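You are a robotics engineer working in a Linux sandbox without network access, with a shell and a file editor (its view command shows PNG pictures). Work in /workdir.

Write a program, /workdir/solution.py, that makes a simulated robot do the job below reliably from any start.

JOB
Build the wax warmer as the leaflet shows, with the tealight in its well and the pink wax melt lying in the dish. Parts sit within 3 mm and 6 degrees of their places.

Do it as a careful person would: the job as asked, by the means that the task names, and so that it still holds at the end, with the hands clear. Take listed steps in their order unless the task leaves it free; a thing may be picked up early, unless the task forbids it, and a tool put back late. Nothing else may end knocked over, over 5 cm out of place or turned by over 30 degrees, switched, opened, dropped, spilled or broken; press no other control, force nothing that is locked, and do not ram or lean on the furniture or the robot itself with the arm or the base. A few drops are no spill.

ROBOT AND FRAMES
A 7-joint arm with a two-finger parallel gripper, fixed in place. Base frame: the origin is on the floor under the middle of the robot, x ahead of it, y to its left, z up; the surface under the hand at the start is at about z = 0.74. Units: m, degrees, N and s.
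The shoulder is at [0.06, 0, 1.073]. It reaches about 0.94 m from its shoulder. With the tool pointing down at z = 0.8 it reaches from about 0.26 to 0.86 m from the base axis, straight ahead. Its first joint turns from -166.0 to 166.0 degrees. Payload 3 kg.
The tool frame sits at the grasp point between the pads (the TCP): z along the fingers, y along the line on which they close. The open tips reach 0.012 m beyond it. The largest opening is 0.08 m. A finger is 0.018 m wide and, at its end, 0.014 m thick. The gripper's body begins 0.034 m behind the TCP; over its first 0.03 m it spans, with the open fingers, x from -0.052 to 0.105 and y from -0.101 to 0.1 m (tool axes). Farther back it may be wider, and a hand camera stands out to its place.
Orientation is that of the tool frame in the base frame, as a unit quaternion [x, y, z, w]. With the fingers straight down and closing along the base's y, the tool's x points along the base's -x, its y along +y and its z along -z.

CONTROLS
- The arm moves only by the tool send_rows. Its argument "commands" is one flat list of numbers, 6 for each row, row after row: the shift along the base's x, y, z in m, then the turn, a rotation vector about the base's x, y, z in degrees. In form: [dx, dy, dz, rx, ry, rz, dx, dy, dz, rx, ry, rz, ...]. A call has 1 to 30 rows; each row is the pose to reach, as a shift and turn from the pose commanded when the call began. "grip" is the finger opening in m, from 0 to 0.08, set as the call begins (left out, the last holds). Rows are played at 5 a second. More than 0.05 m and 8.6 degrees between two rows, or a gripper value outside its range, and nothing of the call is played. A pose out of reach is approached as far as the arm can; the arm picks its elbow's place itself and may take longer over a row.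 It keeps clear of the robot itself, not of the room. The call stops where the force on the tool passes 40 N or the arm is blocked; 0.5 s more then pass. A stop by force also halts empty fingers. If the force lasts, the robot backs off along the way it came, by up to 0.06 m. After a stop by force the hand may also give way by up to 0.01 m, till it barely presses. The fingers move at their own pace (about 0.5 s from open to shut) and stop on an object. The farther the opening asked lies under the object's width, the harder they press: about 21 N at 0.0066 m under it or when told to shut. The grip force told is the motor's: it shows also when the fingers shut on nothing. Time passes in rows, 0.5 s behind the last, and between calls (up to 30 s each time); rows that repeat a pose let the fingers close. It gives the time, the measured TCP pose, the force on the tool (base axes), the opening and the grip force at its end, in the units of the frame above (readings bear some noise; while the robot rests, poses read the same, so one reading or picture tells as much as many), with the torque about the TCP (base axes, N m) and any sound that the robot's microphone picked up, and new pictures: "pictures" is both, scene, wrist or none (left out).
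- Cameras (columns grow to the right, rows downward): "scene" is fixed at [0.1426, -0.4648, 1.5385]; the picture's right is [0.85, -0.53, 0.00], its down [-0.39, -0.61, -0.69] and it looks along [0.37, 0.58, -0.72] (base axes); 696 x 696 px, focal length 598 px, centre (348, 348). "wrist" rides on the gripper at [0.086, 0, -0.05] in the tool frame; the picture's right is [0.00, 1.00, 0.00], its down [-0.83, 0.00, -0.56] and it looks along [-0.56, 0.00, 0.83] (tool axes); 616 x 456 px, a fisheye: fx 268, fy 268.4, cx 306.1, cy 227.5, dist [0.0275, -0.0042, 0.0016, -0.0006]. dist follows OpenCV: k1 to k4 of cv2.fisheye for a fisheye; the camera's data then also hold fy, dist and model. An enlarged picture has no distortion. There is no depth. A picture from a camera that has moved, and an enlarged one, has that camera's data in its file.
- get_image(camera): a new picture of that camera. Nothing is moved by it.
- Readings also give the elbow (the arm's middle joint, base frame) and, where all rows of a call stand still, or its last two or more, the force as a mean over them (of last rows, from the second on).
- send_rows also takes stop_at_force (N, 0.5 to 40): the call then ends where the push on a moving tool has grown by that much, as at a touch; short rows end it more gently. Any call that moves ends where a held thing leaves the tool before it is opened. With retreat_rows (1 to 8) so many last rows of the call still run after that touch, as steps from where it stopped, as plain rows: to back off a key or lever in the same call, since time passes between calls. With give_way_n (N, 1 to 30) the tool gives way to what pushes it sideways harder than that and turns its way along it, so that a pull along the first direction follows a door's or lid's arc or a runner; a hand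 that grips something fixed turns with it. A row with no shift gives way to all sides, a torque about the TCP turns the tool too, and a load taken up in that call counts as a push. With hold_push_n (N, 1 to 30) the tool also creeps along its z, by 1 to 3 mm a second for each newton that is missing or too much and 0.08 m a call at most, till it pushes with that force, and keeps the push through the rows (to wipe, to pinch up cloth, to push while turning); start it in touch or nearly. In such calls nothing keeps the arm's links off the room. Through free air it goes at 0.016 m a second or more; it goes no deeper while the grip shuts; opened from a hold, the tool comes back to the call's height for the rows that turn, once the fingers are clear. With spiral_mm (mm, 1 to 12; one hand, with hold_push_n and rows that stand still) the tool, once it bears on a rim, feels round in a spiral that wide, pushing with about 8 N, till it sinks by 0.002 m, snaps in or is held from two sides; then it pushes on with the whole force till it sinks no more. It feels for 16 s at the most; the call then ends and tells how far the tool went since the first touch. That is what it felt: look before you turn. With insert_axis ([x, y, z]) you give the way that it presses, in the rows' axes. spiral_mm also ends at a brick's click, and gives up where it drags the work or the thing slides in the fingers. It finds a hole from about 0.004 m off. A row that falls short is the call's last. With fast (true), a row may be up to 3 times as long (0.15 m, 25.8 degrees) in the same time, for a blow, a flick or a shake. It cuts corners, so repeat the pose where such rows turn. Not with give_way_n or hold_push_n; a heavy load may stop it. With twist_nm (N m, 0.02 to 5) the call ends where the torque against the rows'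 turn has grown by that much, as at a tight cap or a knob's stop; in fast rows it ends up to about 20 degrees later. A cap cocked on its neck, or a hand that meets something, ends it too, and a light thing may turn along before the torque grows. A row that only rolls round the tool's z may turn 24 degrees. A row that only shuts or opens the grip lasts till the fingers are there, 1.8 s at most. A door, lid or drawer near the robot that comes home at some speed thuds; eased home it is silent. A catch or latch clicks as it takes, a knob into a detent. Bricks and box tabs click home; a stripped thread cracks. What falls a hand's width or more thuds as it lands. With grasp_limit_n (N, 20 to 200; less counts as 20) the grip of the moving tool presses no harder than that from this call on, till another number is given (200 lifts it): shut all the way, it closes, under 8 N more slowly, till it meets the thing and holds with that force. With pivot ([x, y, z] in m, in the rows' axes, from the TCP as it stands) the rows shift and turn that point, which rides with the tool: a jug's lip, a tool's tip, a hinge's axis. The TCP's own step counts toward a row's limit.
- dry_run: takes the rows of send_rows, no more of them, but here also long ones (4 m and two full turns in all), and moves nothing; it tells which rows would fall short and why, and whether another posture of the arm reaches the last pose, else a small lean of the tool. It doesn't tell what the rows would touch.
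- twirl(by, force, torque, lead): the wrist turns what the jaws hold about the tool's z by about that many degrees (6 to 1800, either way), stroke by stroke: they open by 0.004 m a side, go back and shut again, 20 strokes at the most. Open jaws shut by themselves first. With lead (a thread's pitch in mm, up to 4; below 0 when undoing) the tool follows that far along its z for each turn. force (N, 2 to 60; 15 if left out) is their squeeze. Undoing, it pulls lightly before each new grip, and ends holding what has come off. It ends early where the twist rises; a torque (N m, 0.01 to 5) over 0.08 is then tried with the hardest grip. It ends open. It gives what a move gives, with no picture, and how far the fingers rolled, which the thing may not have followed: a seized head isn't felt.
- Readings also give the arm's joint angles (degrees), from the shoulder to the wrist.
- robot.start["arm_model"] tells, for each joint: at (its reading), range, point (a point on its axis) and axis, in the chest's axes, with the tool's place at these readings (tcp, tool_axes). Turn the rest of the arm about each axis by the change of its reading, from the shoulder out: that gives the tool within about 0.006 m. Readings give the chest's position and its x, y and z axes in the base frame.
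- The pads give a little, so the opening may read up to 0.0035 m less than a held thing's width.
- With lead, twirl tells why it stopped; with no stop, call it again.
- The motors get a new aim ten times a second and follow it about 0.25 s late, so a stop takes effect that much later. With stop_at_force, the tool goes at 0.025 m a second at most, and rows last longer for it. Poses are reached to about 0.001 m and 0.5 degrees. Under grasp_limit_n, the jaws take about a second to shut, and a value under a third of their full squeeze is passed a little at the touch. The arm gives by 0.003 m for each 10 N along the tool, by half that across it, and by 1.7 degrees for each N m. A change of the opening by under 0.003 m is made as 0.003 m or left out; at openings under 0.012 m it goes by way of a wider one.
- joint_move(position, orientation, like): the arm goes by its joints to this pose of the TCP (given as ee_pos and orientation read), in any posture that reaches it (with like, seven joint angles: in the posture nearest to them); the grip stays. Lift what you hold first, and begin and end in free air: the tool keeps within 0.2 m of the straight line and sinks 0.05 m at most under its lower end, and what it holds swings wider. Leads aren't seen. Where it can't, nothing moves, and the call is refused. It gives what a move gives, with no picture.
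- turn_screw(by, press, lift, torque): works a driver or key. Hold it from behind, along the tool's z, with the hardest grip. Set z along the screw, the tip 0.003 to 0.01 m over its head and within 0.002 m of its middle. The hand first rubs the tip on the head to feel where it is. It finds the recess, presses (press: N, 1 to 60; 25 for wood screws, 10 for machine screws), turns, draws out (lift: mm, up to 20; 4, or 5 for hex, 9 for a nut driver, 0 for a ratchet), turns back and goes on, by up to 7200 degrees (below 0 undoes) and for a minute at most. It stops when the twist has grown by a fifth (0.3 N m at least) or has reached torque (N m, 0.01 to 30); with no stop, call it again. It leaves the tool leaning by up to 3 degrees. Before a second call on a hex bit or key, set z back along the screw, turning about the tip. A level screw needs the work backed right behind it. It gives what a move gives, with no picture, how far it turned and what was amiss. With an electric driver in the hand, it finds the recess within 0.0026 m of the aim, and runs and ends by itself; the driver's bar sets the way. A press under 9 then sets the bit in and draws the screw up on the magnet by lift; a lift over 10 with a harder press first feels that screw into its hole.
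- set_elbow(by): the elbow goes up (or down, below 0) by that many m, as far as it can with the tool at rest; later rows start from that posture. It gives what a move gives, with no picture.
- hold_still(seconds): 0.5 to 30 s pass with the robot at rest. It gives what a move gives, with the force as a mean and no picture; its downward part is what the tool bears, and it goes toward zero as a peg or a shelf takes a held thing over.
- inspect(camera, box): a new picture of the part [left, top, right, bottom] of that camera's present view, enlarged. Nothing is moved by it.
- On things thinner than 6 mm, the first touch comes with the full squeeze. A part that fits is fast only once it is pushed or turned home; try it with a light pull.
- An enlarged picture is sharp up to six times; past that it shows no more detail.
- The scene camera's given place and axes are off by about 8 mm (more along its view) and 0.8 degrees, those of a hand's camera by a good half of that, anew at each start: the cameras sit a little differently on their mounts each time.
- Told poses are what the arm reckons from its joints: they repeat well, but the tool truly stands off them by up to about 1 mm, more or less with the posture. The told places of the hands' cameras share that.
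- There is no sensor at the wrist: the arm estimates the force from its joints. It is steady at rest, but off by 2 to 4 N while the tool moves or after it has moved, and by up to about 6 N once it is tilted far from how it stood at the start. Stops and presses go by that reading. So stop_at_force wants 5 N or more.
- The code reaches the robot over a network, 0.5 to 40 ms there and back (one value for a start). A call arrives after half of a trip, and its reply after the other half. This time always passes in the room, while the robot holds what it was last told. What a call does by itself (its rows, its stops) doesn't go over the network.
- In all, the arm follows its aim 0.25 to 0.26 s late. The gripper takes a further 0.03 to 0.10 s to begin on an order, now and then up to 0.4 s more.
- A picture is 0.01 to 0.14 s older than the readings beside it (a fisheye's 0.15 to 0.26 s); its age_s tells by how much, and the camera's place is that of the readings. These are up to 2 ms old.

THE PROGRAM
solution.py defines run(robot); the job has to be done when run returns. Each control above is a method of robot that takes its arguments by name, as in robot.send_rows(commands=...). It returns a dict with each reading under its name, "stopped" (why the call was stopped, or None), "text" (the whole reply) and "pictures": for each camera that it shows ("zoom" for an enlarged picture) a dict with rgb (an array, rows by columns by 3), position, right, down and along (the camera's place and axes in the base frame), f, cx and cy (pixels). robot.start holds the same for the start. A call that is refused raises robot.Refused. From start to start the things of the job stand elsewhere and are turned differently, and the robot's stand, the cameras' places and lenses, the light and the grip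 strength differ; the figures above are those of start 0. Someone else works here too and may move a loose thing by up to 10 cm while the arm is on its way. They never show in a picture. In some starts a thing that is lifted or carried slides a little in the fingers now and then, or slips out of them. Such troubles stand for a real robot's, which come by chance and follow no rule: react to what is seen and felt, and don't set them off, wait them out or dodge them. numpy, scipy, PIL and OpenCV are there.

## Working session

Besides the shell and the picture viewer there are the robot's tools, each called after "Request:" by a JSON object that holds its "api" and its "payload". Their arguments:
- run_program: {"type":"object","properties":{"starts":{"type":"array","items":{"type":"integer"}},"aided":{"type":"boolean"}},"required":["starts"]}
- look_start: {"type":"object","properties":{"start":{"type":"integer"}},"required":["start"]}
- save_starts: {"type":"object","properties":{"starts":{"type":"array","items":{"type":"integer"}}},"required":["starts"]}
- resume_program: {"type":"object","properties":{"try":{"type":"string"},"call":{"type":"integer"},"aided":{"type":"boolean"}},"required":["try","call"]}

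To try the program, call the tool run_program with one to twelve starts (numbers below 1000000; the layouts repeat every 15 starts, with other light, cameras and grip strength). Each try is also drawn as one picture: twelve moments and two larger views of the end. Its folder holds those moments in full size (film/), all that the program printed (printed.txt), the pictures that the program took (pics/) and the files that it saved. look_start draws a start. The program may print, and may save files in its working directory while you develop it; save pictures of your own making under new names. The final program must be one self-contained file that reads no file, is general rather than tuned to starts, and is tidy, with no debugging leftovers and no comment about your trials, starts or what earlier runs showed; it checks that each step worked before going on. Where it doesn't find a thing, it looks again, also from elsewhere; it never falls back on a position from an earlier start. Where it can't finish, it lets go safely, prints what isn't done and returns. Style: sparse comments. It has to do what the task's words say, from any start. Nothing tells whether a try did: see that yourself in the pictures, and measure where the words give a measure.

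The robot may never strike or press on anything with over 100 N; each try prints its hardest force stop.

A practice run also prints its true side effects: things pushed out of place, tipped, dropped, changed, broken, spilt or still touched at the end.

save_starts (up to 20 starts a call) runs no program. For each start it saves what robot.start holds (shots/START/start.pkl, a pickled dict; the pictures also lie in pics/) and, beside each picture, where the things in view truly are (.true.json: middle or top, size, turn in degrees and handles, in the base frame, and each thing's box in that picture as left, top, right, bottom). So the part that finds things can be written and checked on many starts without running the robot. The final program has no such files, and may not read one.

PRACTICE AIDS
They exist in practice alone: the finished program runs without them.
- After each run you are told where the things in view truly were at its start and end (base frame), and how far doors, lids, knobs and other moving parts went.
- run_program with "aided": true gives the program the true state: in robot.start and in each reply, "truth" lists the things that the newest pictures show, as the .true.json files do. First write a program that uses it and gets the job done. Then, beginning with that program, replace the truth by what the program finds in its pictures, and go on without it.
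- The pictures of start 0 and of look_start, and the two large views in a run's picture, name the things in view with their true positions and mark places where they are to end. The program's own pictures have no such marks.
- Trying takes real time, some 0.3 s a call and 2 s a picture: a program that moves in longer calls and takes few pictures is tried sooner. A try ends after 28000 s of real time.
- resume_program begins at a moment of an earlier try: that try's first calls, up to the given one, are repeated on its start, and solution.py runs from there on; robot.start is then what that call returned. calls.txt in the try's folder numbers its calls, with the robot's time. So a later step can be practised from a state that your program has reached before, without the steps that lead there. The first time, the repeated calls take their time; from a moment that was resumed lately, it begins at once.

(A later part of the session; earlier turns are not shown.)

```bash
cd /workdir && cat src/a_geometry.py src/b_view.py
```

```text
"""Builds the wax warmer: tealight, three posts, ring, dish, wax melt, in the leaflet's order."""
import copy
import itertools
from collections import namedtuple
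from contextlib import suppress

import cv2
import numpy as np
from numpy.linalg import inv, norm
from scipy.optimize import least_squares, minimize
from scipy.spatial.transform import Rotation

# Lengths are in m, angles in degrees. A part's frame sits in the middle of its underside, z up.
TABLE = 0.74
FOOT_R, FOOT_H, WELL_R, WELL_DEPTH = 0.065, 0.022, 0.0196, 0.006
HOLE_CIRCLE, HOLE_R, HOLE_DEPTH = 0.046, 0.0061, 0.015
POST_R, POST_BEVEL, POST_SHOULDER, POST_H = 0.006, 0.0008, 0.077, 0.085
RING_R, RING_BORE, RING_H, RING_HOLE_R = 0.057, 0.0317, 0.006, 0.0044
REST_L, REST_H, RAIL_W, RAIL_OFFSET = 0.12, 0.012, 0.01, 0.03
TEALIGHT_R, TEALIGHT_H, WAX_R = 0.019, 0.016, 0.0182
MELT_R, MELT_H = 0.017, 0.017
DISH_R, DISH_BORE, DISH_H, DISH_SEAT, DISH_FLOOR, DISH_FLARE = 0.0417, 0.0379, 0.0285, 0.009, 0.0115, 15.0
HOLDER_SIZE, HOLDER_PITCH, HOLDER_DEPTH = (0.14, 0.045, 0.022), 0.045, 0.016
LEAFLET_W, LEAFLET_L, LEAFLET_LEAN, LEAFLET_DEPTH = 0.42, 0.305, 60.0, 0.2
FINGER_TIP = 0.012
UP = np.array([0.0, 0.0, 1.0])

# Outer shapes as (radius, height) pairs.
PROFILES = {
    'foot': [(FOOT_R, 0), (FOOT_R, FOOT_H)],
    'tealight': [(TEALIGHT_R, 0), (TEALIGHT_R, TEALIGHT_H)],
    'post': [(POST_R, 0), (POST_R, POST_SHOULDER), (0.004, 0.082), (0.0023, POST_H)],
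    'ring': [(RING_R, 0), (RING_R, RING_H)],
    'dish': [(0.031, 0), (0.0358, 0.007), (DISH_R, DISH_H - 0.001), (DISH_R - 0.0006, DISH_H)],
    'melt': [(MELT_R, 0), (MELT_R, MELT_H)],
}


def ramp(x, low, high):
    return np.clip((x - low) / (high - low), 0, 1)


def unit(v):
    return v / np.maximum(norm(v, axis=-1, keepdims=True), 1e-12)


def wrap(angle, period=360.0):
    return (angle + period / 2) % period - period / 2


def heading(angle):
    a = np.radians(angle)
    return np.stack([np.cos(a), np.sin(a), np.zeros_like(a)], -1)


def azimuth(v):
    return np.degrees(np.arctan2(v[..., 1], v[..., 0]))


def pose(p=(0, 0, 0), R=np.eye(3)):
    T = np.eye(4)
    T[:3, :3], T[:3, 3] = R, p
    return T


def shift(x=0.0, y=0.0, z=0.0):
    return pose((x, y, z))


def turn(axis, angle):
    return pose(R=Rotation.from_euler(axis, angle, degrees=True).as_matrix())


def nudge(x):
    return pose(x[:3], Rotation.from_rotvec(x[3:6], degrees=True).as_matrix())


def upright(p, yaw=0.0):
    return pose(p) @ turn('z', yaw)


def pointing(axis):
    return pose(R=rotation_between(UP, axis).as_matrix())


def at_height(T, z):
    return shift(z=z - T[2, 3]) @ T


def apply(T, points):
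    return np.asarray(points) @ T[:3, :3].T + T[:3, 3]


def place_of(T):
    return T[..., :3, 3]


def yaw_of(T):
    return float(azimuth(T[:3, 0]))


def lean_of(T):
    return float(angle_between(T[:3, 2], UP))


def gap(A, B):
    return float(norm(place_of(A) - place_of(B)))


def angle_between(a, b):
    return np.degrees(np.arccos(np.clip(np.sum(a * b, -1), -1, 1)))


def rotation_between(a, b):
    axis = np.cross(a, b)
    return Rotation.from_rotvec(unit(axis) * np.arctan2(norm(axis), a @ b))


def circle(radius, z, n=48):
    return heading(np.arange(n) * 360.0 / n) * radius + UP * z


def solid(profile, n=48):
    return np.vstack([circle(r, z, n) for r, z in profile])


def box(xs, ys, zs, step=1.0):
    """Points on the faces of a box."""
    axes = [np.linspace(a, b, int(np.ceil(abs(b - a) / step)) + 1) for a, b in (xs, ys, zs)]
    points = np.stack(np.meshgrid(*axes), -1).reshape(-1, 3)
    return points[np.any((points == points.min(0)) | (points == points.max(0)), axis=1)]


def kind(name):
    return name.rstrip('123')


def body_of(name, T):
    if name in ('holder', 'rest'):
        x, y, z = HOLDER_SIZE if name == 'holder' else (REST_L, 2 * RAIL_OFFSET + RAIL_W, REST_H)
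        return apply(T, box((-x / 2, x / 2), (-y / 2, y / 2), (0, z)))
    return apply(T, solid(PROFILES[kind(name)], 24))


def half_height(name):
    return body_of(name, np.eye(4))[:, 2].max() / 2


def middle_of(name, T):
    return apply(T, UP * half_height(name))


def end_for_end(name, T):
    return T @ shift(z=2 * half_height(name)) @ turn('y', 180)


def bottom_of(name, T):
    return float(body_of(name, T)[:, 2].min())


def top_of(name, T):
    return float(body_of(name, T)[:, 2].max())


def hole_places(z):
    return heading(np.arange(3) * 120.0) * HOLE_CIRCLE + UP * z


def slot_places():
    return np.array([[i * HOLDER_PITCH, 0, HOLDER_SIZE[2] - HOLDER_DEPTH] for i in (-1, 0, 1)])


def finger_blocks(opening, step=1.0):
    inner = opening / 2
    return [box((-x, x), (side * (inner + y0), side * (inner + y1)), zs, step) for side in (-1, 1)
            for x, y0, y1, zs in ((0.009, 0, 0.014, (-0.008, FINGER_TIP)),
                                  (0.010, 0.005, 0.021, (-0.018, -0.006)),
                                  (0.0105, 0.003, 0.027, (-0.04, -0.018)))]


def leaflet_points(u, s):
    """Places on the printed face, in the frame at the middle of its lower edge (y points back)."""
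    u, s = np.broadcast_arrays(np.asarray(u, float), np.asarray(s, float))
    lean = np.radians(LEAFLET_LEAN)
    return np.stack([u, s * np.cos(lean), s * np.sin(lean)], -1)


class View:
    """One picture with its camera; colours are taken relative to those of the table."""

    def __init__(self, picture, table_colour=None):
        u, _, vt = np.linalg.svd(np.array([picture['right'], picture['down'], picture['along']], float).T)
        self.T = self.told = pose(picture['position'], u @ vt)
        self.focal = np.array([picture['f'], picture.get('fy', picture['f'])], float)
        self.centre = np.array([picture['cx'], picture['cy']], float) - 0.5
        self.dist = picture.get('dist')
        rgb = cv2.GaussianBlur(np.asarray(picture['rgb'], np.float32), (0, 0), 0.9) + 8
        self.size = np.array(rgb.shape[1::-1])
        self.free = np.ones(rgb.shape[:2], np.uint8)
        if self.dist is not None:
            self._hide_lens_border(rgb)
        log = np.log(rgb)
        light, red, blue = log.mean(2), log[..., 0] - log[..., 1], log[..., 2] - log[..., 1]
        plain = (light > 4.2) & (abs(red - 0.04) < 0.12) & (abs(blue + 0.08) < 0.13)
        if plain.sum() < 100:
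            plain = light > 0
        if table_colour is None:
            table_colour = np.median(red[plain]), np.median(blue[plain])
        self.table_colour = table_colour
        level = np.percentile(light[plain], 60)
        self.light, self.red, self.blue = light - level, red - table_colour[0], blue - table_colour[1]
        self.rgb = (rgb / np.exp(level + np.array([table_colour[0], 0, table_colour[1]]))).astype(np.float32)
        self.maps = {}

    def _hide_lens_border(self, rgb):
        rows, cols = np.indices(rgb.shape[:2])
        radius = np.hypot(cols - self.centre[0], rows - self.centre[1])
        lit = rgb.max(2) > 40
        if lit.any():
            self.free[radius > np.percentile(radius[lit], 99.8) - 5] = 0

    @property
    def eye(self):
        return place_of(self.T)

    def map(self, name):
        if name not in self.maps:
            self.maps[name] = np.asarray(MAPS[name](self), np.float32)
        return self.maps[name]

    def project(self, points, T=None):
        T = self.T if T is None else T
        d = (np.asarray(points) - T[:3, 3]) @ T[:3, :3]
        if self.dist is None:
            return d[..., :2] / np.maximum(d[..., 2:], 1e-3) * self.focal + self.centre
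        r = np.hypot(d[..., 0], d[..., 1]) + 1e-12
        t = np.arctan2(r, d[..., 2])
        bent = t * np.polyval([*self.dist[::-1], 1.0], np.minimum(t * t, 2.5))
        return d[..., :2] * (bent / r)[..., None] * self.focal + self.centre

    def ray(self, pixel):
        m = (np.asarray(pixel, float) - self.centre) / self.focal
        if self.dist is None:
            return self.T[:3, :3] @ unit(np.r_[m, 1.0])
        t = bent = norm(m)
        for _ in range(6):
            t = bent / np.polyval([*self.dist[::-1], 1.0], t * t)
        return self.T[:3, :3] @ np.r_[unit(m) * np.sin(t), np.cos(t)]

    def pixel_size(self, point):
        return float(norm(point - self.eye) / self.focal[0])

    def read(self, image, pixels, nearest=False):
        grid = np.clip(pixels, -1e4, 1e4).astype(np.float32)
        flat = grid if grid.ndim == 3 else grid.reshape(1, -1, 2)
        out = cv2.remap(image, flat[..., 0], flat[..., 1], cv2.INTER_NEAREST if nearest else cv2.INTER_LINEAR)
        return out.reshape(grid.shape[:-1] + image.shape[2:])

    def sample(self, name, points):
        """A map's values at these places, and which of the places are in plain sight."""
        pixels = self.project(points)
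        return self.read(self.map(name), pixels), self.read(self.free, pixels, True) > 0

    def without(self, bodies, margin=0.001):
        """The same view with what these convex bodies cover left out."""
        other = copy.copy(self)
        other.free = self.free.copy()
        for body in bodies:
            body = body[unit(body - self.eye) @ self.T[:3, 2] > 0.1]
            if len(body) > 2:
                hull = cv2.convexHull(np.clip(self.project(body), -8000, 8000).round().astype(np.int32))
                cv2.fillConvexPoly(other.free, hull, 0)
                width = int(2 * margin / self.pixel_size(body.mean(0))) + 1
                cv2.polylines(other.free, [hull], True, 0, min(width, 200))
        return other

    def without_hand(self, tool, opening, margin):
        palm = [box((0.0, 0.032), (y, y + 0.02), (-0.05, -0.036)) for y in np.arange(-0.104, 0.1, 0.02)]
        return self.without([apply(tool, b) for b in finger_blocks(opening, 0.01) + palm], margin)


MAPS = {
    'light': lambda v: v.light,
    'yellowness': lambda v: -v.blue,
    'colour': lambda v: v.rgb,
    'shade': lambda v: np.log(v.rgb) * 0.6,
    'cream edge': lambda v: -2.5 * v.blue,
    'dim': lambda v: -v.rgb.mean(2),
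    'low red': lambda v: -v.rgb[..., 0],
    'teal edge': lambda v: v.rgb[..., 1:].mean(2) - v.rgb[..., 0],
    'pink edge': lambda v: v.rgb[..., 0] - v.rgb[..., 1],
    'gold edge': lambda v: v.rgb[..., 0] - v.rgb[..., 2],
    'teal': lambda v: ramp(-v.red, 0.2, 0.4),
    'pink': lambda v: ramp(v.red, 0.15, 0.3) * ramp(v.blue, 0.03, 0.11),
    'wood': lambda v: ramp(-v.blue, 0.12, 0.26) * ramp(v.red, 0.03, 0.12) * ramp(-v.blue - v.red, -0.03, 0.05),
    'brass': lambda v: ramp(-v.blue, 0.36, 0.55) * ramp(-v.blue - v.red, 0.15, 0.3),
    'plain': lambda v: 1 - ramp(np.hypot(v.red, v.blue), 0.1, 0.2),
    'black': lambda v: ramp(-v.light, 0.65, 0.9) * (1 - ramp(np.hypot(v.red, v.blue), 0.2, 0.35)),
}


# An edge is (points, tangents, outward directions, map): the map is high on the inner side.

def subset(edge, chosen):
    return tuple(part[chosen] for part in edge[:3]) + edge[3:]


def rim(radius, z, name, n=60, centre=(0, 0, 0), inward=False, keep=None):
    out = circle(1.0, 0, n)
    edge = out * radius + UP * z + centre, np.cross(UP, out), -out if inward else out, name
    return edge if keep is None else subset(edge, keep(edge[0], edge[2]))


def wall_hidden(eye):
    return lambda points, out: np.sum((eye - points) * out, 1) < 0


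def wall_seen(eye):
    return lambda points, out: np.sum((eye - points) * out, 1) > 0


def outline(body, eye, name, spacing=0.002):
    """The contour of a convex body as seen from the eye."""
    ahead = unit(body.mean(0) - eye)
    side = unit(np.cross(ahead, np.eye(3)[np.argmin(abs(ahead))]))
    rays = body - eye
    flat = rays @ np.c_[side, np.cross(ahead, side)] / np.maximum(rays @ ahead, 1e-3)[:, None]
    corners = body[cv2.convexHull((flat * 1000).astype(np.float32), returnPoints=False).ravel()]
    steps = np.roll(corners, -1, 0) - corners
    ends = np.cumsum(norm(steps, axis=1))
    along = np.arange(spacing / 2, ends[-1], spacing)
    i = np.searchsorted(ends, along)
    tangents = unit(steps[i])
    points = corners[i] + steps[i] - tangents * (ends[i] - along)[:, None]
    out = unit(np.cross(tangents, points - eye))
    return points, tangents, out * np.sign(np.sum(out * (points - body.mean(0)), 1))[:, None], name


def foot_edges(eye, well=True, filled=()):
    edges = [rim(FOOT_R, FOOT_H, 'dim', 120, keep=wall_hidden(eye))] + [rim(WELL_R, FOOT_H, 'colour', 48)] * well
    for i, hole in enumerate(hole_places(FOOT_H)):
        if i in filled:
            shaft = solid([(POST_R, 0), (POST_R, POST_SHOULDER - HOLE_DEPTH)]) + hole
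            points, *rest = outline(shaft, eye, 'gold edge', 0.0025)
            edges.append(subset((points, *rest), points[:, 2] < FOOT_H + POST_SHOULDER - HOLE_DEPTH - 0.001))
        else:
            edges.append(rim(HOLE_R, 0, 'dim', 24, hole))
    return edges


def plain_ring_edges(eye):
    return [outline(solid(PROFILES['ring'], 120), eye, 'low red', 0.003),
            rim(RING_BORE, RING_H, 'low red', inward=True, keep=wall_hidden(eye)),
            rim(RING_BORE, 0, 'low red', inward=True, keep=wall_seen(eye))]


def ring_edges(eye):
    return plain_ring_edges(eye) + [rim(RING_HOLE_R, 0, 'shade', 20, c) for c in hole_places(RING_H)]


def post_edges(eye, buried=0.0):
    end = [(POST_R, buried)] if buried else [(POST_R - POST_BEVEL, 0), (POST_R, POST_BEVEL)]
    edge = outline(solid(end + PROFILES['post'][1:]), eye, 'gold edge', 0.001)
    z = edge[0][:, 2]
    base = z < end[-1][1] + 1e-5
    return [subset(edge, chosen) for chosen in (~base & (z < POST_SHOULDER), base, z > POST_SHOULDER + 0.0047)]


def shaft_edges(eye):
    return post_edges(eye)[:2]


def wax_edges(eye):
    return [rim(WAX_R, TEALIGHT_H, 'cream edge', 72)]


def tealight_edges(eye):
    return wax_edges(eye) + [rim(TEALIGHT_R, 0, 'shade', 60, keep=wall_seen(eye))]


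def dish_edges(eye):
    return [outline(solid(PROFILES['dish'][1:], 96), eye, 'teal edge'), rim(DISH_BORE, DISH_H, 'light', inward=True)]


def melt_edges(eye):
    mean_radius = MELT_R - 0.0007
    return [rim(mean_radius, MELT_H, 'pink edge', 90), rim(mean_radius, 0, 'pink edge', 90, keep=wall_seen(eye))]


def tipped_edges(name, colour):
    """The model of a round part that lies on its side or upside down."""
    profile = PROFILES[name]

    def edges(eye):
        ends = [end for end, way in ((profile[0], -1), (profile[-1], 1)) if way * unit(eye - UP * end[1])[2] > 0.3]
        rims = [rim(*end, 'shade', keep=wall_seen(eye)) for end in ends]
        return [outline(solid(profile), eye, colour, 0.0015)] + rims
    return edges


def holder_edges(eye):
    x, y, z = HOLDER_SIZE
    return [outline(box((-x / 2, x / 2), (-y / 2, y / 2), (0, z)), eye, 'gold edge', 0.003)]


def trace(view, edges, T, reach):
    """Looks across each edge for its image: model points, pixels, pixel normals, whether found, which edge."""
    pixel = view.pixel_size(place_of(T))
    step = max(0.5, 0.00012 / pixel)
    half = 3 + max(5, round(reach / pixel / step))
    offsets = np.arange(-half, half + 1) * step
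    out = [(np.zeros((0, 3)), np.zeros((0, 2)), np.zeros((0, 2)), np.zeros(0, bool), np.zeros(0, int))]
    for number, (local, tangents, outward, name) in enumerate(edges):
        pixels = view.project(apply(T, local))
        clear = np.all((pixels > 3) & (pixels < view.size - 4), axis=1)
        if clear.any():
            clear &= view.read(view.free, pixels, True) > 0
        if not clear.any():
            continue
        local, pixels = local[clear], pixels[clear]
        along = unit(view.project(apply(T, local + 1e-4 * tangents[clear])) - pixels)
        across = np.c_[along[:, 1], -along[:, 0]]
        away = view.project(apply(T, local + 1e-4 * outward[clear])) - pixels
        across *= np.where(np.sum(across * away, 1) < 0, -1, 1)[:, None]
        grid = pixels[:, None] + offsets[None, :, None] * across[:, None]
        profile = sum(view.read(view.map(name), grid + 1.3 * k * step * along[:, None]) for k in range(-2, 3)) / 5
        slope = profile[:, :-2] - profile[:, 2:]
        if slope.ndim == 3:
            slope = norm(slope, axis=2) / np.sqrt(3)
        usable = (view.read(view.free, grid, True) > 0) & np.all((grid > 1) & (grid < view.size - 2), axis=2)
        before, here, after = slope[:, :-2], slope[:, 1:-1], slope[:, 2:]
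        peaks = (here >= before) & (here >= after) & usable[:, :-4] & usable[:, 4:]
        merit = np.where(peaks, here, 0) * (1 - 0.5 * (offsets[2:-2] / offsets[-1]) ** 2)
        pick = np.arange(len(local)), merit.argmax(1)
        bend = np.minimum(before[pick] - 2 * here[pick] + after[pick], -1e-9)
        offset = offsets[2:-2][pick[1]] + step / 2 * np.clip((before[pick] - after[pick]) / bend, -1, 1)
        found = peaks[pick] & (here[pick] > 0.009)
        out.append((local, pixels + offset[:, None] * across, across, found, np.full(len(local), number)))
    return tuple(np.concatenate(part) for part in zip(*out))


class Fit:
    """Fits a model's edges to a view. spread: how far the pose may stray along and about the frame's axes."""

    def __init__(self, view, model, guess, spread, reach=0.004, frame=None, tolerance=0.0005):
        frame = guess if frame is None else frame
        inner = inv(frame) @ guess
        spread = np.asarray(spread, float)
        steps = np.diag([1e-5] * 3 + [1e-2] * 3)
        pixel = view.pixel_size(place_of(guess))
        tolerance = max(tolerance, pixel)
        x = np.zeros(6)
        self.view, self.T, self.quality, self.evenness, self.count = view, guess, 0.0, 0.0, 0
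        for width in np.geomspace(max(reach, 2 * tolerance), 2 * tolerance, 6):
            local, pixels, normals, found, edge = trace(view, model(apply(inv(self.T), view.eye)), self.T, width)
            if found.sum() < 12:
                return
            self.points, self.pixels, self.normals = local[found], pixels[found], normals[found]
            noise = 0.0002 * np.sqrt(found.sum() / 25)
            for _ in range(4):
                error = self.misfit(frame @ nudge(x) @ inner) * pixel
                slopes = np.array([(self.misfit(frame @ nudge(x + s) @ inner) * pixel - error) / s.sum()
                                   for s in steps]).T * spread
                weights = 1 / (1 + (error / (width / 3.5)) ** 2) / noise ** 2
                x = x - spread * np.linalg.solve(slopes.T @ (slopes * weights[:, None]) + np.eye(6),
                                                 slopes.T @ (weights * error) + x / spread)
            self.T = frame @ nudge(x) @ inner
        self.inliers = abs(self.misfit(self.T)) * pixel < tolerance
        self.count = int(self.inliers.sum())
        self.quality = self.count / len(found)
        totals = np.bincount(edge)
        matched = np.bincount(edge[found], self.inliers, len(totals))
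        self.evenness = float(np.mean((matched / np.maximum(totals, 1))[totals >= min(5, totals.max())]))

    def misfit(self, T, camera=None):
        return np.sum((self.view.project(apply(T, self.points), camera) - self.pixels) * self.normals, 1)

    def good(self, quality=0.55, count=25):
        return self.quality >= quality and self.count >= count


def best_fit(fit, guess, apart=0.004):
    """Fits from the guess and, unless that matches closely, from places around it."""
    first = fit(guess)
    if first.good(0.93):
        return first
    others = [fit(first.T @ pose(heading(angle) * apart)) for angle in (0, 90, 180, 270)]
    best = max(others, key=lambda f: f.count)
    return best if best.count > first.count + 3 else first


def joint_fit(views, model, guess, middle, tolerance, first_reach):
    """The whole pose of a round part from several views, with the share of its edges that they confirm."""
    spread = np.array([0.01, 0.01, 0.01, 15, 15, 15])
    T = guess
    for reach in np.geomspace(first_reach, 0.002, 3):
        frame, stray = T @ shift(z=middle), spread * [1, 1, 1, 1, 1, 0.001] * reach / 0.008
        fits = [Fit(view, model, T, stray, reach, frame, tolerance) for view in views]
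        if not all(fit.count for fit in fits):
            return 0.0, guess

        def moved(u):
            return frame @ nudge(np.r_[u, 0] * spread) @ shift(z=-middle)

        def errors(u):
            return np.concatenate([u] + [fit.misfit(moved(u))[fit.inliers] / 2 for fit in fits])
        T = moved(least_squares(errors, np.zeros(5), loss='soft_l1').x)
    still = [0.0003] * 3 + [0.2] * 3
    return float(np.mean([Fit(view, model, T, still, 0.001, tolerance=tolerance).evenness for view in views])), T
```

```bash
cd /workdir && cat src/c_search.py src/e_eyes.py
```

```text
class Plan:
    """A view laid out on a level plane, in which shapes are looked for."""

    def __init__(self, view, z, centre, half, cell=0.002):
        self.view, self.cell = view, cell
        steps = np.arange(-half, half + cell / 2, cell)
        self.points = np.stack(np.broadcast_arrays(centre[0] + steps[None], centre[1] + steps[:, None], z), -1)
        self.pixels = view.project(self.points)
        rays = self.points - view.eye
        distance = norm(rays, axis=2)
        sharp = distance ** 2 / np.maximum(-rays[..., 2], 1e-3) / view.focal[0] < 0.007
        self.free = ((view.read(view.free, self.pixels, True) > 0) & sharp).astype(np.float32)

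    def layer(self, name):
        return self.view.read(self.view.map(name), self.pixels)

    def shape(self, size, inside):
        n = int(np.ceil(size / self.cell))
        y, x = np.mgrid[-n:n + 1, -n:n + 1] * self.cell
        kernel = inside(x, y).astype(np.float32)
        return kernel / kernel.sum()

    def band(self, inner, outer, towards=None):
        def inside(x, y):
            sector = True if towards is None else abs(wrap(np.degrees(np.arctan2(y, x)) - towards)) <= 45
            return (np.hypot(x, y) >= inner) & (np.hypot(x, y) <= outer) & sector
        return self.shape(outer, inside)

    def bar(self, yaw, length, width, margin=0.0):
        """A rectangle, or with a margin a frame of that width around it."""
        def inside(x, y):
            c, s, _ = heading(yaw)
            beyond = np.maximum(abs(x * c + y * s) - length / 2, abs(y * c - x * s) - width / 2)
            return (beyond > 0) & (beyond <= margin) if margin else beyond <= 0
        return self.shape(np.hypot(length, width) / 2 + 1.5 * margin, inside)

    def mean(self, layer, kernel, needed=0.55):
        seen = cv2.filter2D(self.free, -1, kernel, borderType=cv2.BORDER_CONSTANT)
        total = cv2.filter2D(layer * self.free, -1, kernel, borderType=cv2.BORDER_CONSTANT)
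        return np.where(seen > needed, total / np.maximum(seen, needed), np.nan)

    def stands_out(self, name, inner, outer):
        layer = self.layer(name)
        return self.mean(layer, inner) - self.mean(layer, outer, 0.3)

    def peaks(self, score, floor, count=3, apart=0.04):
        score = np.nan_to_num(score, nan=-1.0)
        for _ in range(count):
            at = np.unravel_index(score.argmax(), score.shape)
            if score[at] < floor:
                return
            near = norm(self.points - self.points[at], axis=2) < apart
            middle = self.points[near & (score > 0.95 * score[at])].mean(0)
            yield float(score[at]), middle, at
            score = np.where(near, -1.0, score)


def melt_score(plan):
    return plan.stands_out('pink', plan.band(0, 0.013), plan.band(0.028, 0.038))


def dish_score(plan):
    return plan.stands_out('teal', plan.band(0, 0.036), plan.band(0.056, 0.068))


def ring_score(plan):
    black = plan.layer('black')
    return (plan.mean(black, plan.band(0.035, 0.054)) - plan.mean(black, plan.band(0, 0.024), 0.2)
            - plan.mean(black, plan.band(0.064, 0.076), 0.3))


def tealight_score(plan):
    waxy = plan.layer('light') + 2 * np.clip(plan.layer('yellowness'), -0.03, 0.1)
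    inside = plan.band(0, 0.016)
    top = plan.mean(waxy, inside, 0.8)
    sides = np.sort([np.nan_to_num(top - plan.mean(waxy, plan.band(0.02, 0.026, a), 0.4))
                     for a in range(0, 360, 60)], axis=0)
    even = 1 - ramp(np.sqrt(np.maximum(plan.mean(waxy ** 2, inside, 0.8) - top ** 2, 0)), 0.06, 0.16)
    tint = plan.stands_out('yellowness', inside, plan.band(0.021, 0.03))
    lighter = plan.stands_out('light', inside, plan.band(0.07, 0.085))
    return (np.tanh(sides[:3].mean(0) / 0.2) * even * ramp(tint, 0.005, 0.035) * ramp(lighter, -0.1, 0.03)
            * plan.mean(plan.layer('plain'), inside)
            * (1 - ramp(plan.mean(plan.layer('black'), plan.band(0.03, 0.05), 0.2), 0.3, 0.55)))


def lump_score(plan):
    """High where edges of all directions gather on a bare table, as at a small thing of any shape."""
    slopes = np.gradient(cv2.GaussianBlur(plan.layer('light'), (0, 0), 0.7))
    y, x = slopes / np.maximum(np.hypot(*slopes), 0.025)
    inside = plan.band(0, 0.026)
    xx, yy, xy = (plan.mean(product, inside, 0.6) for product in (x * x, y * y, x * y))
    around = plan.mean(x * x + y * y, plan.band(0.04, 0.055), 0.3)
    return 2 * (xx + yy - np.hypot(xx - yy, 2 * xy) - around) * plan.mean(plan.layer('plain'), inside)


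def foot_score(plan):
    light = plan.layer('light')
    top = plan.band(0.024, 0.058)
    level = plan.mean(light, top)
    sides = np.sort([np.nan_to_num(plan.mean(light, plan.band(0.074, 0.088, a), 0.3) - level, nan=0.1)
                     for a in range(0, 360, 60)], axis=0)
    return (np.tanh(sides[1:4].mean(0) / 0.2) * (1 - ramp(sides[3], 0.55, 0.8))
            * ramp(plan.mean(plan.layer('plain'), top), 0.4, 0.8)
            * (1 - ramp(plan.mean(plan.layer('black'), plan.band(0, 0.075)), 0.15, 0.3))
            * ramp(plan.mean(plan.layer('plain'), plan.band(0.074, 0.088), 0.3), 0.3, 0.7))


# Score, height of the plane above the part's underside, least score.
SEARCHES = {
    'melt': (melt_score, MELT_H / 2, 0.45),
    'dish': (dish_score, 0.018, 0.45),
    'ring': (ring_score, RING_H / 2, 0.45),
    'tealight': (tealight_score, TEALIGHT_H, 0.3),
    'lump': (lump_score, 0.012, 0.7),
    'foot': (foot_score, FOOT_H * 0.7, 0.35),
}


def search(view, name, centre, radius, z=TABLE, strictness=1.0):
    """Places where a part may stand, the likeliest first, as (score, pose)."""
    if name == 'holder':
        return search_holder(view, centre, radius)
    if kind(name) == 'post':
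        return search_post(view, centre, radius)
    scorer, height, floor = SEARCHES[name]
    fine = radius < 0.3 or name in ('tealight', 'lump')
    plan = Plan(view, z + height, centre, radius + 0.09, 0.002 if fine else 0.003)
    score = np.where(norm(plan.points[..., :2] - centre[:2], axis=2) <= radius, scorer(plan), np.nan)
    return [(s, upright([p[0], p[1], z])) for s, p, _ in plan.peaks(score, floor * strictness)]


def search_holder(view, centre, radius):
    length, width, height = HOLDER_SIZE
    plan = Plan(view, TABLE + 0.6 * height, centre, radius + 0.09, 0.003 if radius < 0.3 else 0.004)
    yaws = np.arange(0, 180, 7.5)
    scores = np.nan_to_num([plan.stands_out('wood', plan.bar(a, length, width), plan.bar(
        a, length + 0.016, width + 0.016, 0.014)) for a in yaws], nan=-1.0)
    return [(s, upright([p[0], p[1], TABLE], yaws[scores[:, at[0], at[1]].argmax()]))
            for s, p, at in plan.peaks(scores.max(0), 0.55, apart=0.1)]


def search_post(view, centre, radius):
    """Patches of brass that may be a post, each as a pose that lies on the table."""
    brass = cv2.morphologyEx(((view.map('brass') > 0.4) * view.free).astype(np.uint8), cv2.MORPH_CLOSE, np.ones((3, 3)))
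    _, _, stats, middles = cv2.connectedComponentsWithStats(brass)
    found = []
    for area, pixel in zip(stats[1:, cv2.CC_STAT_AREA], middles[1:]):
        ray = view.ray(pixel)
        if area > 12 and ray[2] < -0.2:
            p = view.eye + ray * (TABLE + POST_R - view.eye[2]) / ray[2]
            share = area * view.pixel_size(p) ** 2 / (2 * POST_R * POST_H)
            if 0.12 < share < 5 and norm((p - centre)[:2]) < radius:
                found.append((min(share, 1.0), pose(p) @ turn('y', 90) @ shift(z=-POST_H / 2)))
    return sorted(found, key=lambda f: -f[0])[:3]


def post_directions(views, middle):
    """The poses, end for end but not tip down, of a post whose axis runs through brass in all the views."""
    def score(x):
        axis = heading(x[3]) * np.cos(np.radians(x[4])) + UP * np.sin(np.radians(x[4]))
        line = middle + x[:3] / 1000 + np.linspace(-0.054, 0.054, 37)[:, None] * axis
        weights = np.where(abs(np.linspace(-0.054, 0.054, 37)) < POST_H / 2, 1.0, -0.7)
        total = 0.0
        for view, soft in zip(views, softened):
            pixels = view.project(line)
            total += weights @ np.where(view.read(view.free, pixels, True) > 0, view.read(soft, pixels) - 0.3, 0)
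        return total, axis
    softened = [cv2.GaussianBlur(view.map('brass'), (0, 0), 0.003 / view.pixel_size(middle)) for view in views]
    trials = [np.array([0, 0, 0, a, e]) for a in range(0, 360, 8) for e in (0, 15, 30, 50, 70, 88)]
    start = max(trials, key=lambda x: score(x)[0])
    simplex = np.vstack([start, start + np.diag([5.0] * 5)])
    best = minimize(lambda x: -score(x)[0], start, method='Nelder-Mead', options={'initial_simplex': simplex}).x
    axis = score(best)[1]
    return [pose(middle + best[:3] / 1000) @ pointing(way * axis) @ shift(z=-POST_H / 2)
            for way in (1, -1) if way * axis[2] > -0.77]


def ways_to_lie(name, middle):
    """Rough poses of a round part: flat, leaning, on its side and upside down."""
    turns = [(0, 0)] + [(a, 20) for a in range(0, 360, 90)]
    if name in ('tealight', 'melt'):
        turns += [(a, 90) for a in range(0, 180, 30)]
    if name in ('tealight', 'dish'):
        turns += [(0, 180)]
    return [upright(middle, a) @ turn('y', lean) @ shift(z=-half_height(name)) for a, lean in turns]


def wick_shows(views, T):
    """Above zero if a wick shows at this end of the tealight, below if it is bare, zero if it is hidden."""
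    wick, steps = apply(T, UP * (TEALIGHT_H + 0.001)), np.arange(-0.006, 0.0061, 0.0002)
    brush = cv2.getStructuringElement(cv2.MORPH_ELLIPSE, (13, 13))
    marks = []
    for view in views:
        patch, seen = view.sample('light', wick + steps[:, None] * view.T[:3, 0] + steps[:, None, None] * view.T[:3, 1])
        if seen.all() and unit(view.eye - wick) @ T[:3, 2] > 0.1:
            patch = cv2.GaussianBlur(patch, (0, 0), 1.5)
            thin = cv2.morphologyEx(patch, cv2.MORPH_CLOSE, brush) - cv2.morphologyEx(patch, cv2.MORPH_OPEN, brush)
            marks.append(thin[13:-13, 13:-13].max() - 0.05)
    return max(marks, default=0.0)


def crossing(views, points):
    """Where the lines of sight from the views through these points meet, and by how much they miss."""
    rays = [unit(p - view.eye) for view, p in zip(views, points)]
    across = [np.eye(3) - np.outer(ray, ray) for ray in rays]
    p = np.linalg.lstsq(sum(across), sum(A @ view.eye for A, view in zip(across, views)), rcond=None)[0]
    return p, max(norm(A @ (p - view.eye)) for A, view in zip(across, views))


def standing_posts(view, points):
    """How much it looks as if a post rose from a hole at each of these places."""
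    rays, height = points - view.eye, POST_H - HOLE_DEPTH
    side, ahead = unit(np.cross(rays, UP)), unit(rays * [1, 1, 0])

    def brass(offset):
        value, seen = view.sample('brass', points + offset)
        return np.where(seen, value, 0.3)
    shaft = np.mean([brass(UP * z + side * s) for z in np.linspace(0, height - 0.012, 5) for s in (-0.003, 0.003)], 0)
    beyond = np.mean([brass(-ahead * 0.01), brass(UP * height + ahead * 0.007)], 0)
    return (0.9 * shaft - 0.45 * beyond).astype(np.float32)


def find_foot_holes(view, foot, posts=False):
    """The foot's pose by its three holes, dark or with posts in them, with how plainly they show."""
    plan = Plan(view, foot[2, 3] + FOOT_H, place_of(foot), 0.11, 0.001)
    dark = -plan.stands_out('light', plan.band(0, 0.005), plan.band(0.008, 0.012))
    dark = np.clip(np.nan_to_num(dark, nan=0.15), 0, 0.9).astype(np.float32)
    if posts:
        dark = np.maximum(dark, standing_posts(view, plan.points))
    middle, reach, best = len(dark) // 2, 48, (0.0, foot)
    for yaw in np.arange(0, 120, 2.0):
        cells = middle + np.round(heading(yaw + np.arange(3) * 120.0) * HOLE_CIRCLE / plan.cell).astype(int)
        each = [dark[y - reach:y + reach + 1, x - reach:x + reach + 1] for x, y, _ in cells]
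        score = (np.min(each, 0) + np.mean(each, 0)) / 2
        row, col = np.unravel_index(score.argmax(), score.shape)
        if score[row, col] > best[0]:
            p = plan.points[middle - reach + row, middle - reach + col]
            best = float(score[row, col]), upright(p - UP * FOOT_H, yaw)
    return best


def find_ring_holes(view, ring, yaws):
    """The ring turned about its axis to where the rims of its holes show best."""
    out = circle(1.0, 0, 24)
    centres = heading(yaws[:, None] + np.arange(3) * 120.0).reshape(len(yaws), 3, 1, 3) * HOLE_CIRCLE + UP * RING_H

    def shade(radius):
        return view.sample('shade', apply(ring, (centres + out * radius).reshape(len(yaws), -1, 3)))
    (inside, seen), (outside, also_seen) = shade(RING_HOLE_R - 0.0009), shade(RING_HOLE_R + 0.0009)
    plain = shade(RING_HOLE_R + 0.0027)[0]
    step = np.minimum(norm(inside - outside, axis=2), 0.25) - np.minimum(norm(outside - plain, axis=2), 0.25)
    return ring @ turn('z', yaws[np.argmax((step * (seen & also_seen)).sum(1))])


def find_rest(view, ring):
    """The pose of the two wooden rails that show around and inside the ring, or None."""
    plan = Plan(view, TABLE + REST_H - 0.003, place_of(ring), 0.09)
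    rays = plan.points - view.eye
    level = plan.points + rays * (ring[2, 3] + RING_H / 2 - plan.points[..., 2:]) / rays[..., 2:]
    radius = norm((level - place_of(ring))[..., :2], axis=2)
    wood = ((plan.layer('wood') - 0.3) * plan.free * ((radius < RING_BORE) | (radius > RING_R))).astype(np.float32)
    near = norm((plan.points - place_of(ring))[..., :2], axis=2) < 0.02
    best = 0.04, None
    for yaw in np.arange(0, 180, 3.0):
        c, s, _ = heading(yaw)
        rails = plan.shape(0.072, lambda x, y: (abs(x * c + y * s) < REST_L / 2)
                           & (abs(abs(y * c - x * s) - RAIL_OFFSET) < RAIL_W / 2))
        score = cv2.filter2D(wood, -1, rails) * near
        if score.max() > best[0]:
            best = score.max(), upright(np.r_[plan.points.reshape(-1, 3)[score.argmax(), :2], TABLE], yaw)
    return best[1]


LEAFLET_PINK = leaflet_points([-0.014, 0.052, -0.05, 0.153], [0.127, 0.106, 0.097, 0.066])
LEAFLET_TEAL = leaflet_points([-0.116, -0.152, 0.031, 0.073, 0.133, 0.173, 0.153, 0.153],
                              [0.127, 0.091, 0.109, 0.107, 0.066, 0.066, 0.046, 0.086])


def find_leaflet(view):
    """The leaflet's pose by the pink and teal spots of its print, with a score."""
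    soft = {name: cv2.GaussianBlur(view.map(name) * view.free, (0, 0), 1.2) for name in ('pink', 'teal')}

    def score(x):
        T = upright([x[0], x[1], TABLE], x[2])
        if (view.eye - place_of(T)) @ T[:3, 1] > 0.2:
            return 0.0
        return sum(view.read(soft[name], view.project(apply(T, spots))).mean()
                   for name, spots in (('pink', LEAFLET_PINK), ('teal', LEAFLET_TEAL))) / 2
    _, _, stats, blobs = cv2.connectedComponentsWithStats((soft['pink'] > 0.4).astype(np.uint8))
    trials = []
    for blob in blobs[1:][np.argsort(-stats[1:, cv2.CC_STAT_AREA])[:8]]:
        ray = view.ray(blob)
        for spot in LEAFLET_PINK if ray[2] < -0.05 else []:
            at = view.eye + ray * (TABLE + spot[2] - view.eye[2]) / ray[2]
            for yaw in azimuth(at) - 90 + np.arange(-75, 76, 3.0):
                trials.append(np.r_[(at - apply(turn('z', yaw), spot))[:2], yaw])
    if not trials:
        return 0.0, None
    start = max(trials, key=score)
    simplex = np.vstack([start, start + np.diag([0.004, 0.004, 2.0])])
    best = minimize(lambda x: -score(x), start, method='Nelder-Mead', options={'initial_simplex': simplex})
    return -best.fun, upright([best.x[0], best.x[1], TABLE], best.x[2])


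def leaflet_face(leaflet):
    u, s = np.meshgrid(np.linspace(-LEAFLET_W / 2, LEAFLET_W / 2, 9), [0.005, LEAFLET_L / 2, LEAFLET_L])
    face = apply(leaflet, leaflet_points(u, s))
    return [face[:, i:i + 2].reshape(-1, 3) for i in range(8)]


def scan(view, model, guess, frame, ranges, count=3):
    """The poses that best suit the model's edges, of those shifted along the frame's z and turned about its x and y."""
    grid = np.stack(np.meshgrid(0, 0, *ranges, 0), -1).reshape(-1, 6)
    moves = np.tile(np.eye(4), (len(grid), 1, 1))
    moves[:, :3, 3], moves[:, :3, :3] = grid[:, :3], Rotation.from_rotvec(grid[:, 3:], degrees=True).as_matrix()
    poses = frame @ moves @ inv(frame) @ guess
    score = np.zeros(len(poses))
    for points, _, out, name in model(apply(inv(guess), view.eye)):
        if view.map(name).ndim == 2 and len(points):
            every = slice(None, None, 1 + len(points) // 70)
            (inner, seen), (outer, also_seen) = (
                view.sample(name, (points + d * out)[every] @ poses[:, :3, :3].swapaxes(1, 2) + poses[:, None, :3, 3])
                for d in (-0.0015, 0.0015))
            score += (np.tanh((inner - outer) / 0.15) * (seen & also_seen)).mean(1)
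    return poses[np.argsort(-score)[:count]]


class Eyes:
    """The cameras, with the correction of the hand camera's mount."""

    def __init__(self, robot, arm):
        self.robot, self.arm = robot, arm
        self.lens = View(robot.start['pictures']['wrist'])
        self.told_mount = inv(arm.tool) @ self.lens.told
        self.mount = np.eye(4)
        self.offset = np.zeros(3)
        self.margin = 0.004
        self.table_colour = None

    @property
    def camera(self):
        return self.arm.tool @ self.told_mount @ self.mount

    def view(self, picture):
        view = View(picture, self.table_colour)
        view.tool = self.arm.tool
        self.correct(view)
        return view.without_hand(view.tool, self.arm.opening, self.margin)

    def correct(self, view):
        view.T = pose(-self.offset) @ view.told @ self.mount

    def wide(self):
        return self.view(self.robot.get_image(camera='wrist')['pictures']['wrist'])

    def scene(self):
        return View(self.robot.get_image(camera='scene')['pictures']['scene'])

    def close_up(self, points, margin=0.008):
        pixels = self.lens.project(points, self.camera)
        border = margin * self.lens.focal[0] / norm(np.mean(points, 0) - place_of(self.camera))
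        middle = (pixels.min(0) + pixels.max(0)) / 2
        half = np.maximum(np.ptp(pixels, axis=0) / 2 + border, 55)
        low, high = np.maximum(middle - half, 0), np.minimum(middle + half, self.lens.size)
        corner = np.maximum(abs(low - self.lens.centre), abs(high - self.lens.centre))
        if np.any(high - low < 50) or norm(corner) > 0.95 * self.lens.focal[0]:
            return self.wide()
        reply = self.robot.inspect(camera='wrist', box=[int(v) for v in np.r_[low, high]])
        return self.view(reply['pictures']['zoom'])

    def calibrate(self, fits):
        """Finds the mount under which several views of the foot agree; gives the foot's pose."""
        tools = np.array([fit.view.tool for fit in fits])
        terms = np.vstack([np.c_[T[:3, :3], np.eye(3, 2)] for T in tools])
        levers = np.array([place_of(fit.view.told) for fit in fits]) - place_of(tools)
        self.offset[:2] = np.linalg.lstsq(terms, levers.ravel(), rcond=None)[0][3:]
        foot = upright(np.r_[fits[-1].T[:2, 3], TABLE], yaw_of(fits[-1].T))
        spread = np.r_[[0.004] * 3, [0.6] * 3, 0.02, 0.02, 0.0005, 5.0, np.tile([0.0004] * 3 + [0.08] * 3, len(fits))]

        def unpack(u):
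            x = u * spread
            return nudge(x[:6]), foot @ upright(x[6:9], x[9]), x[10:].reshape(-1, 6)

        def errors(u):
            mount, T, slack = unpack(u)
            out = [u]
            for fit, s in zip(fits, slack):
                same = T @ turn('z', 120 * round(wrap(yaw_of(fit.T) - yaw_of(T)) / 120))
                error = fit.misfit(same @ nudge(s), pose(-self.offset) @ fit.view.told @ mount)[fit.inliers]
                out.append(error / (0.4 * np.sqrt(len(error) / 30)))
            return np.concatenate(out)
        result = least_squares(errors, np.zeros(len(spread)))
        self.mount, foot, slack = unpack(result.x)
        self.margin = 0.0012
        return foot, float(abs(slack[:, :3]).max())
```

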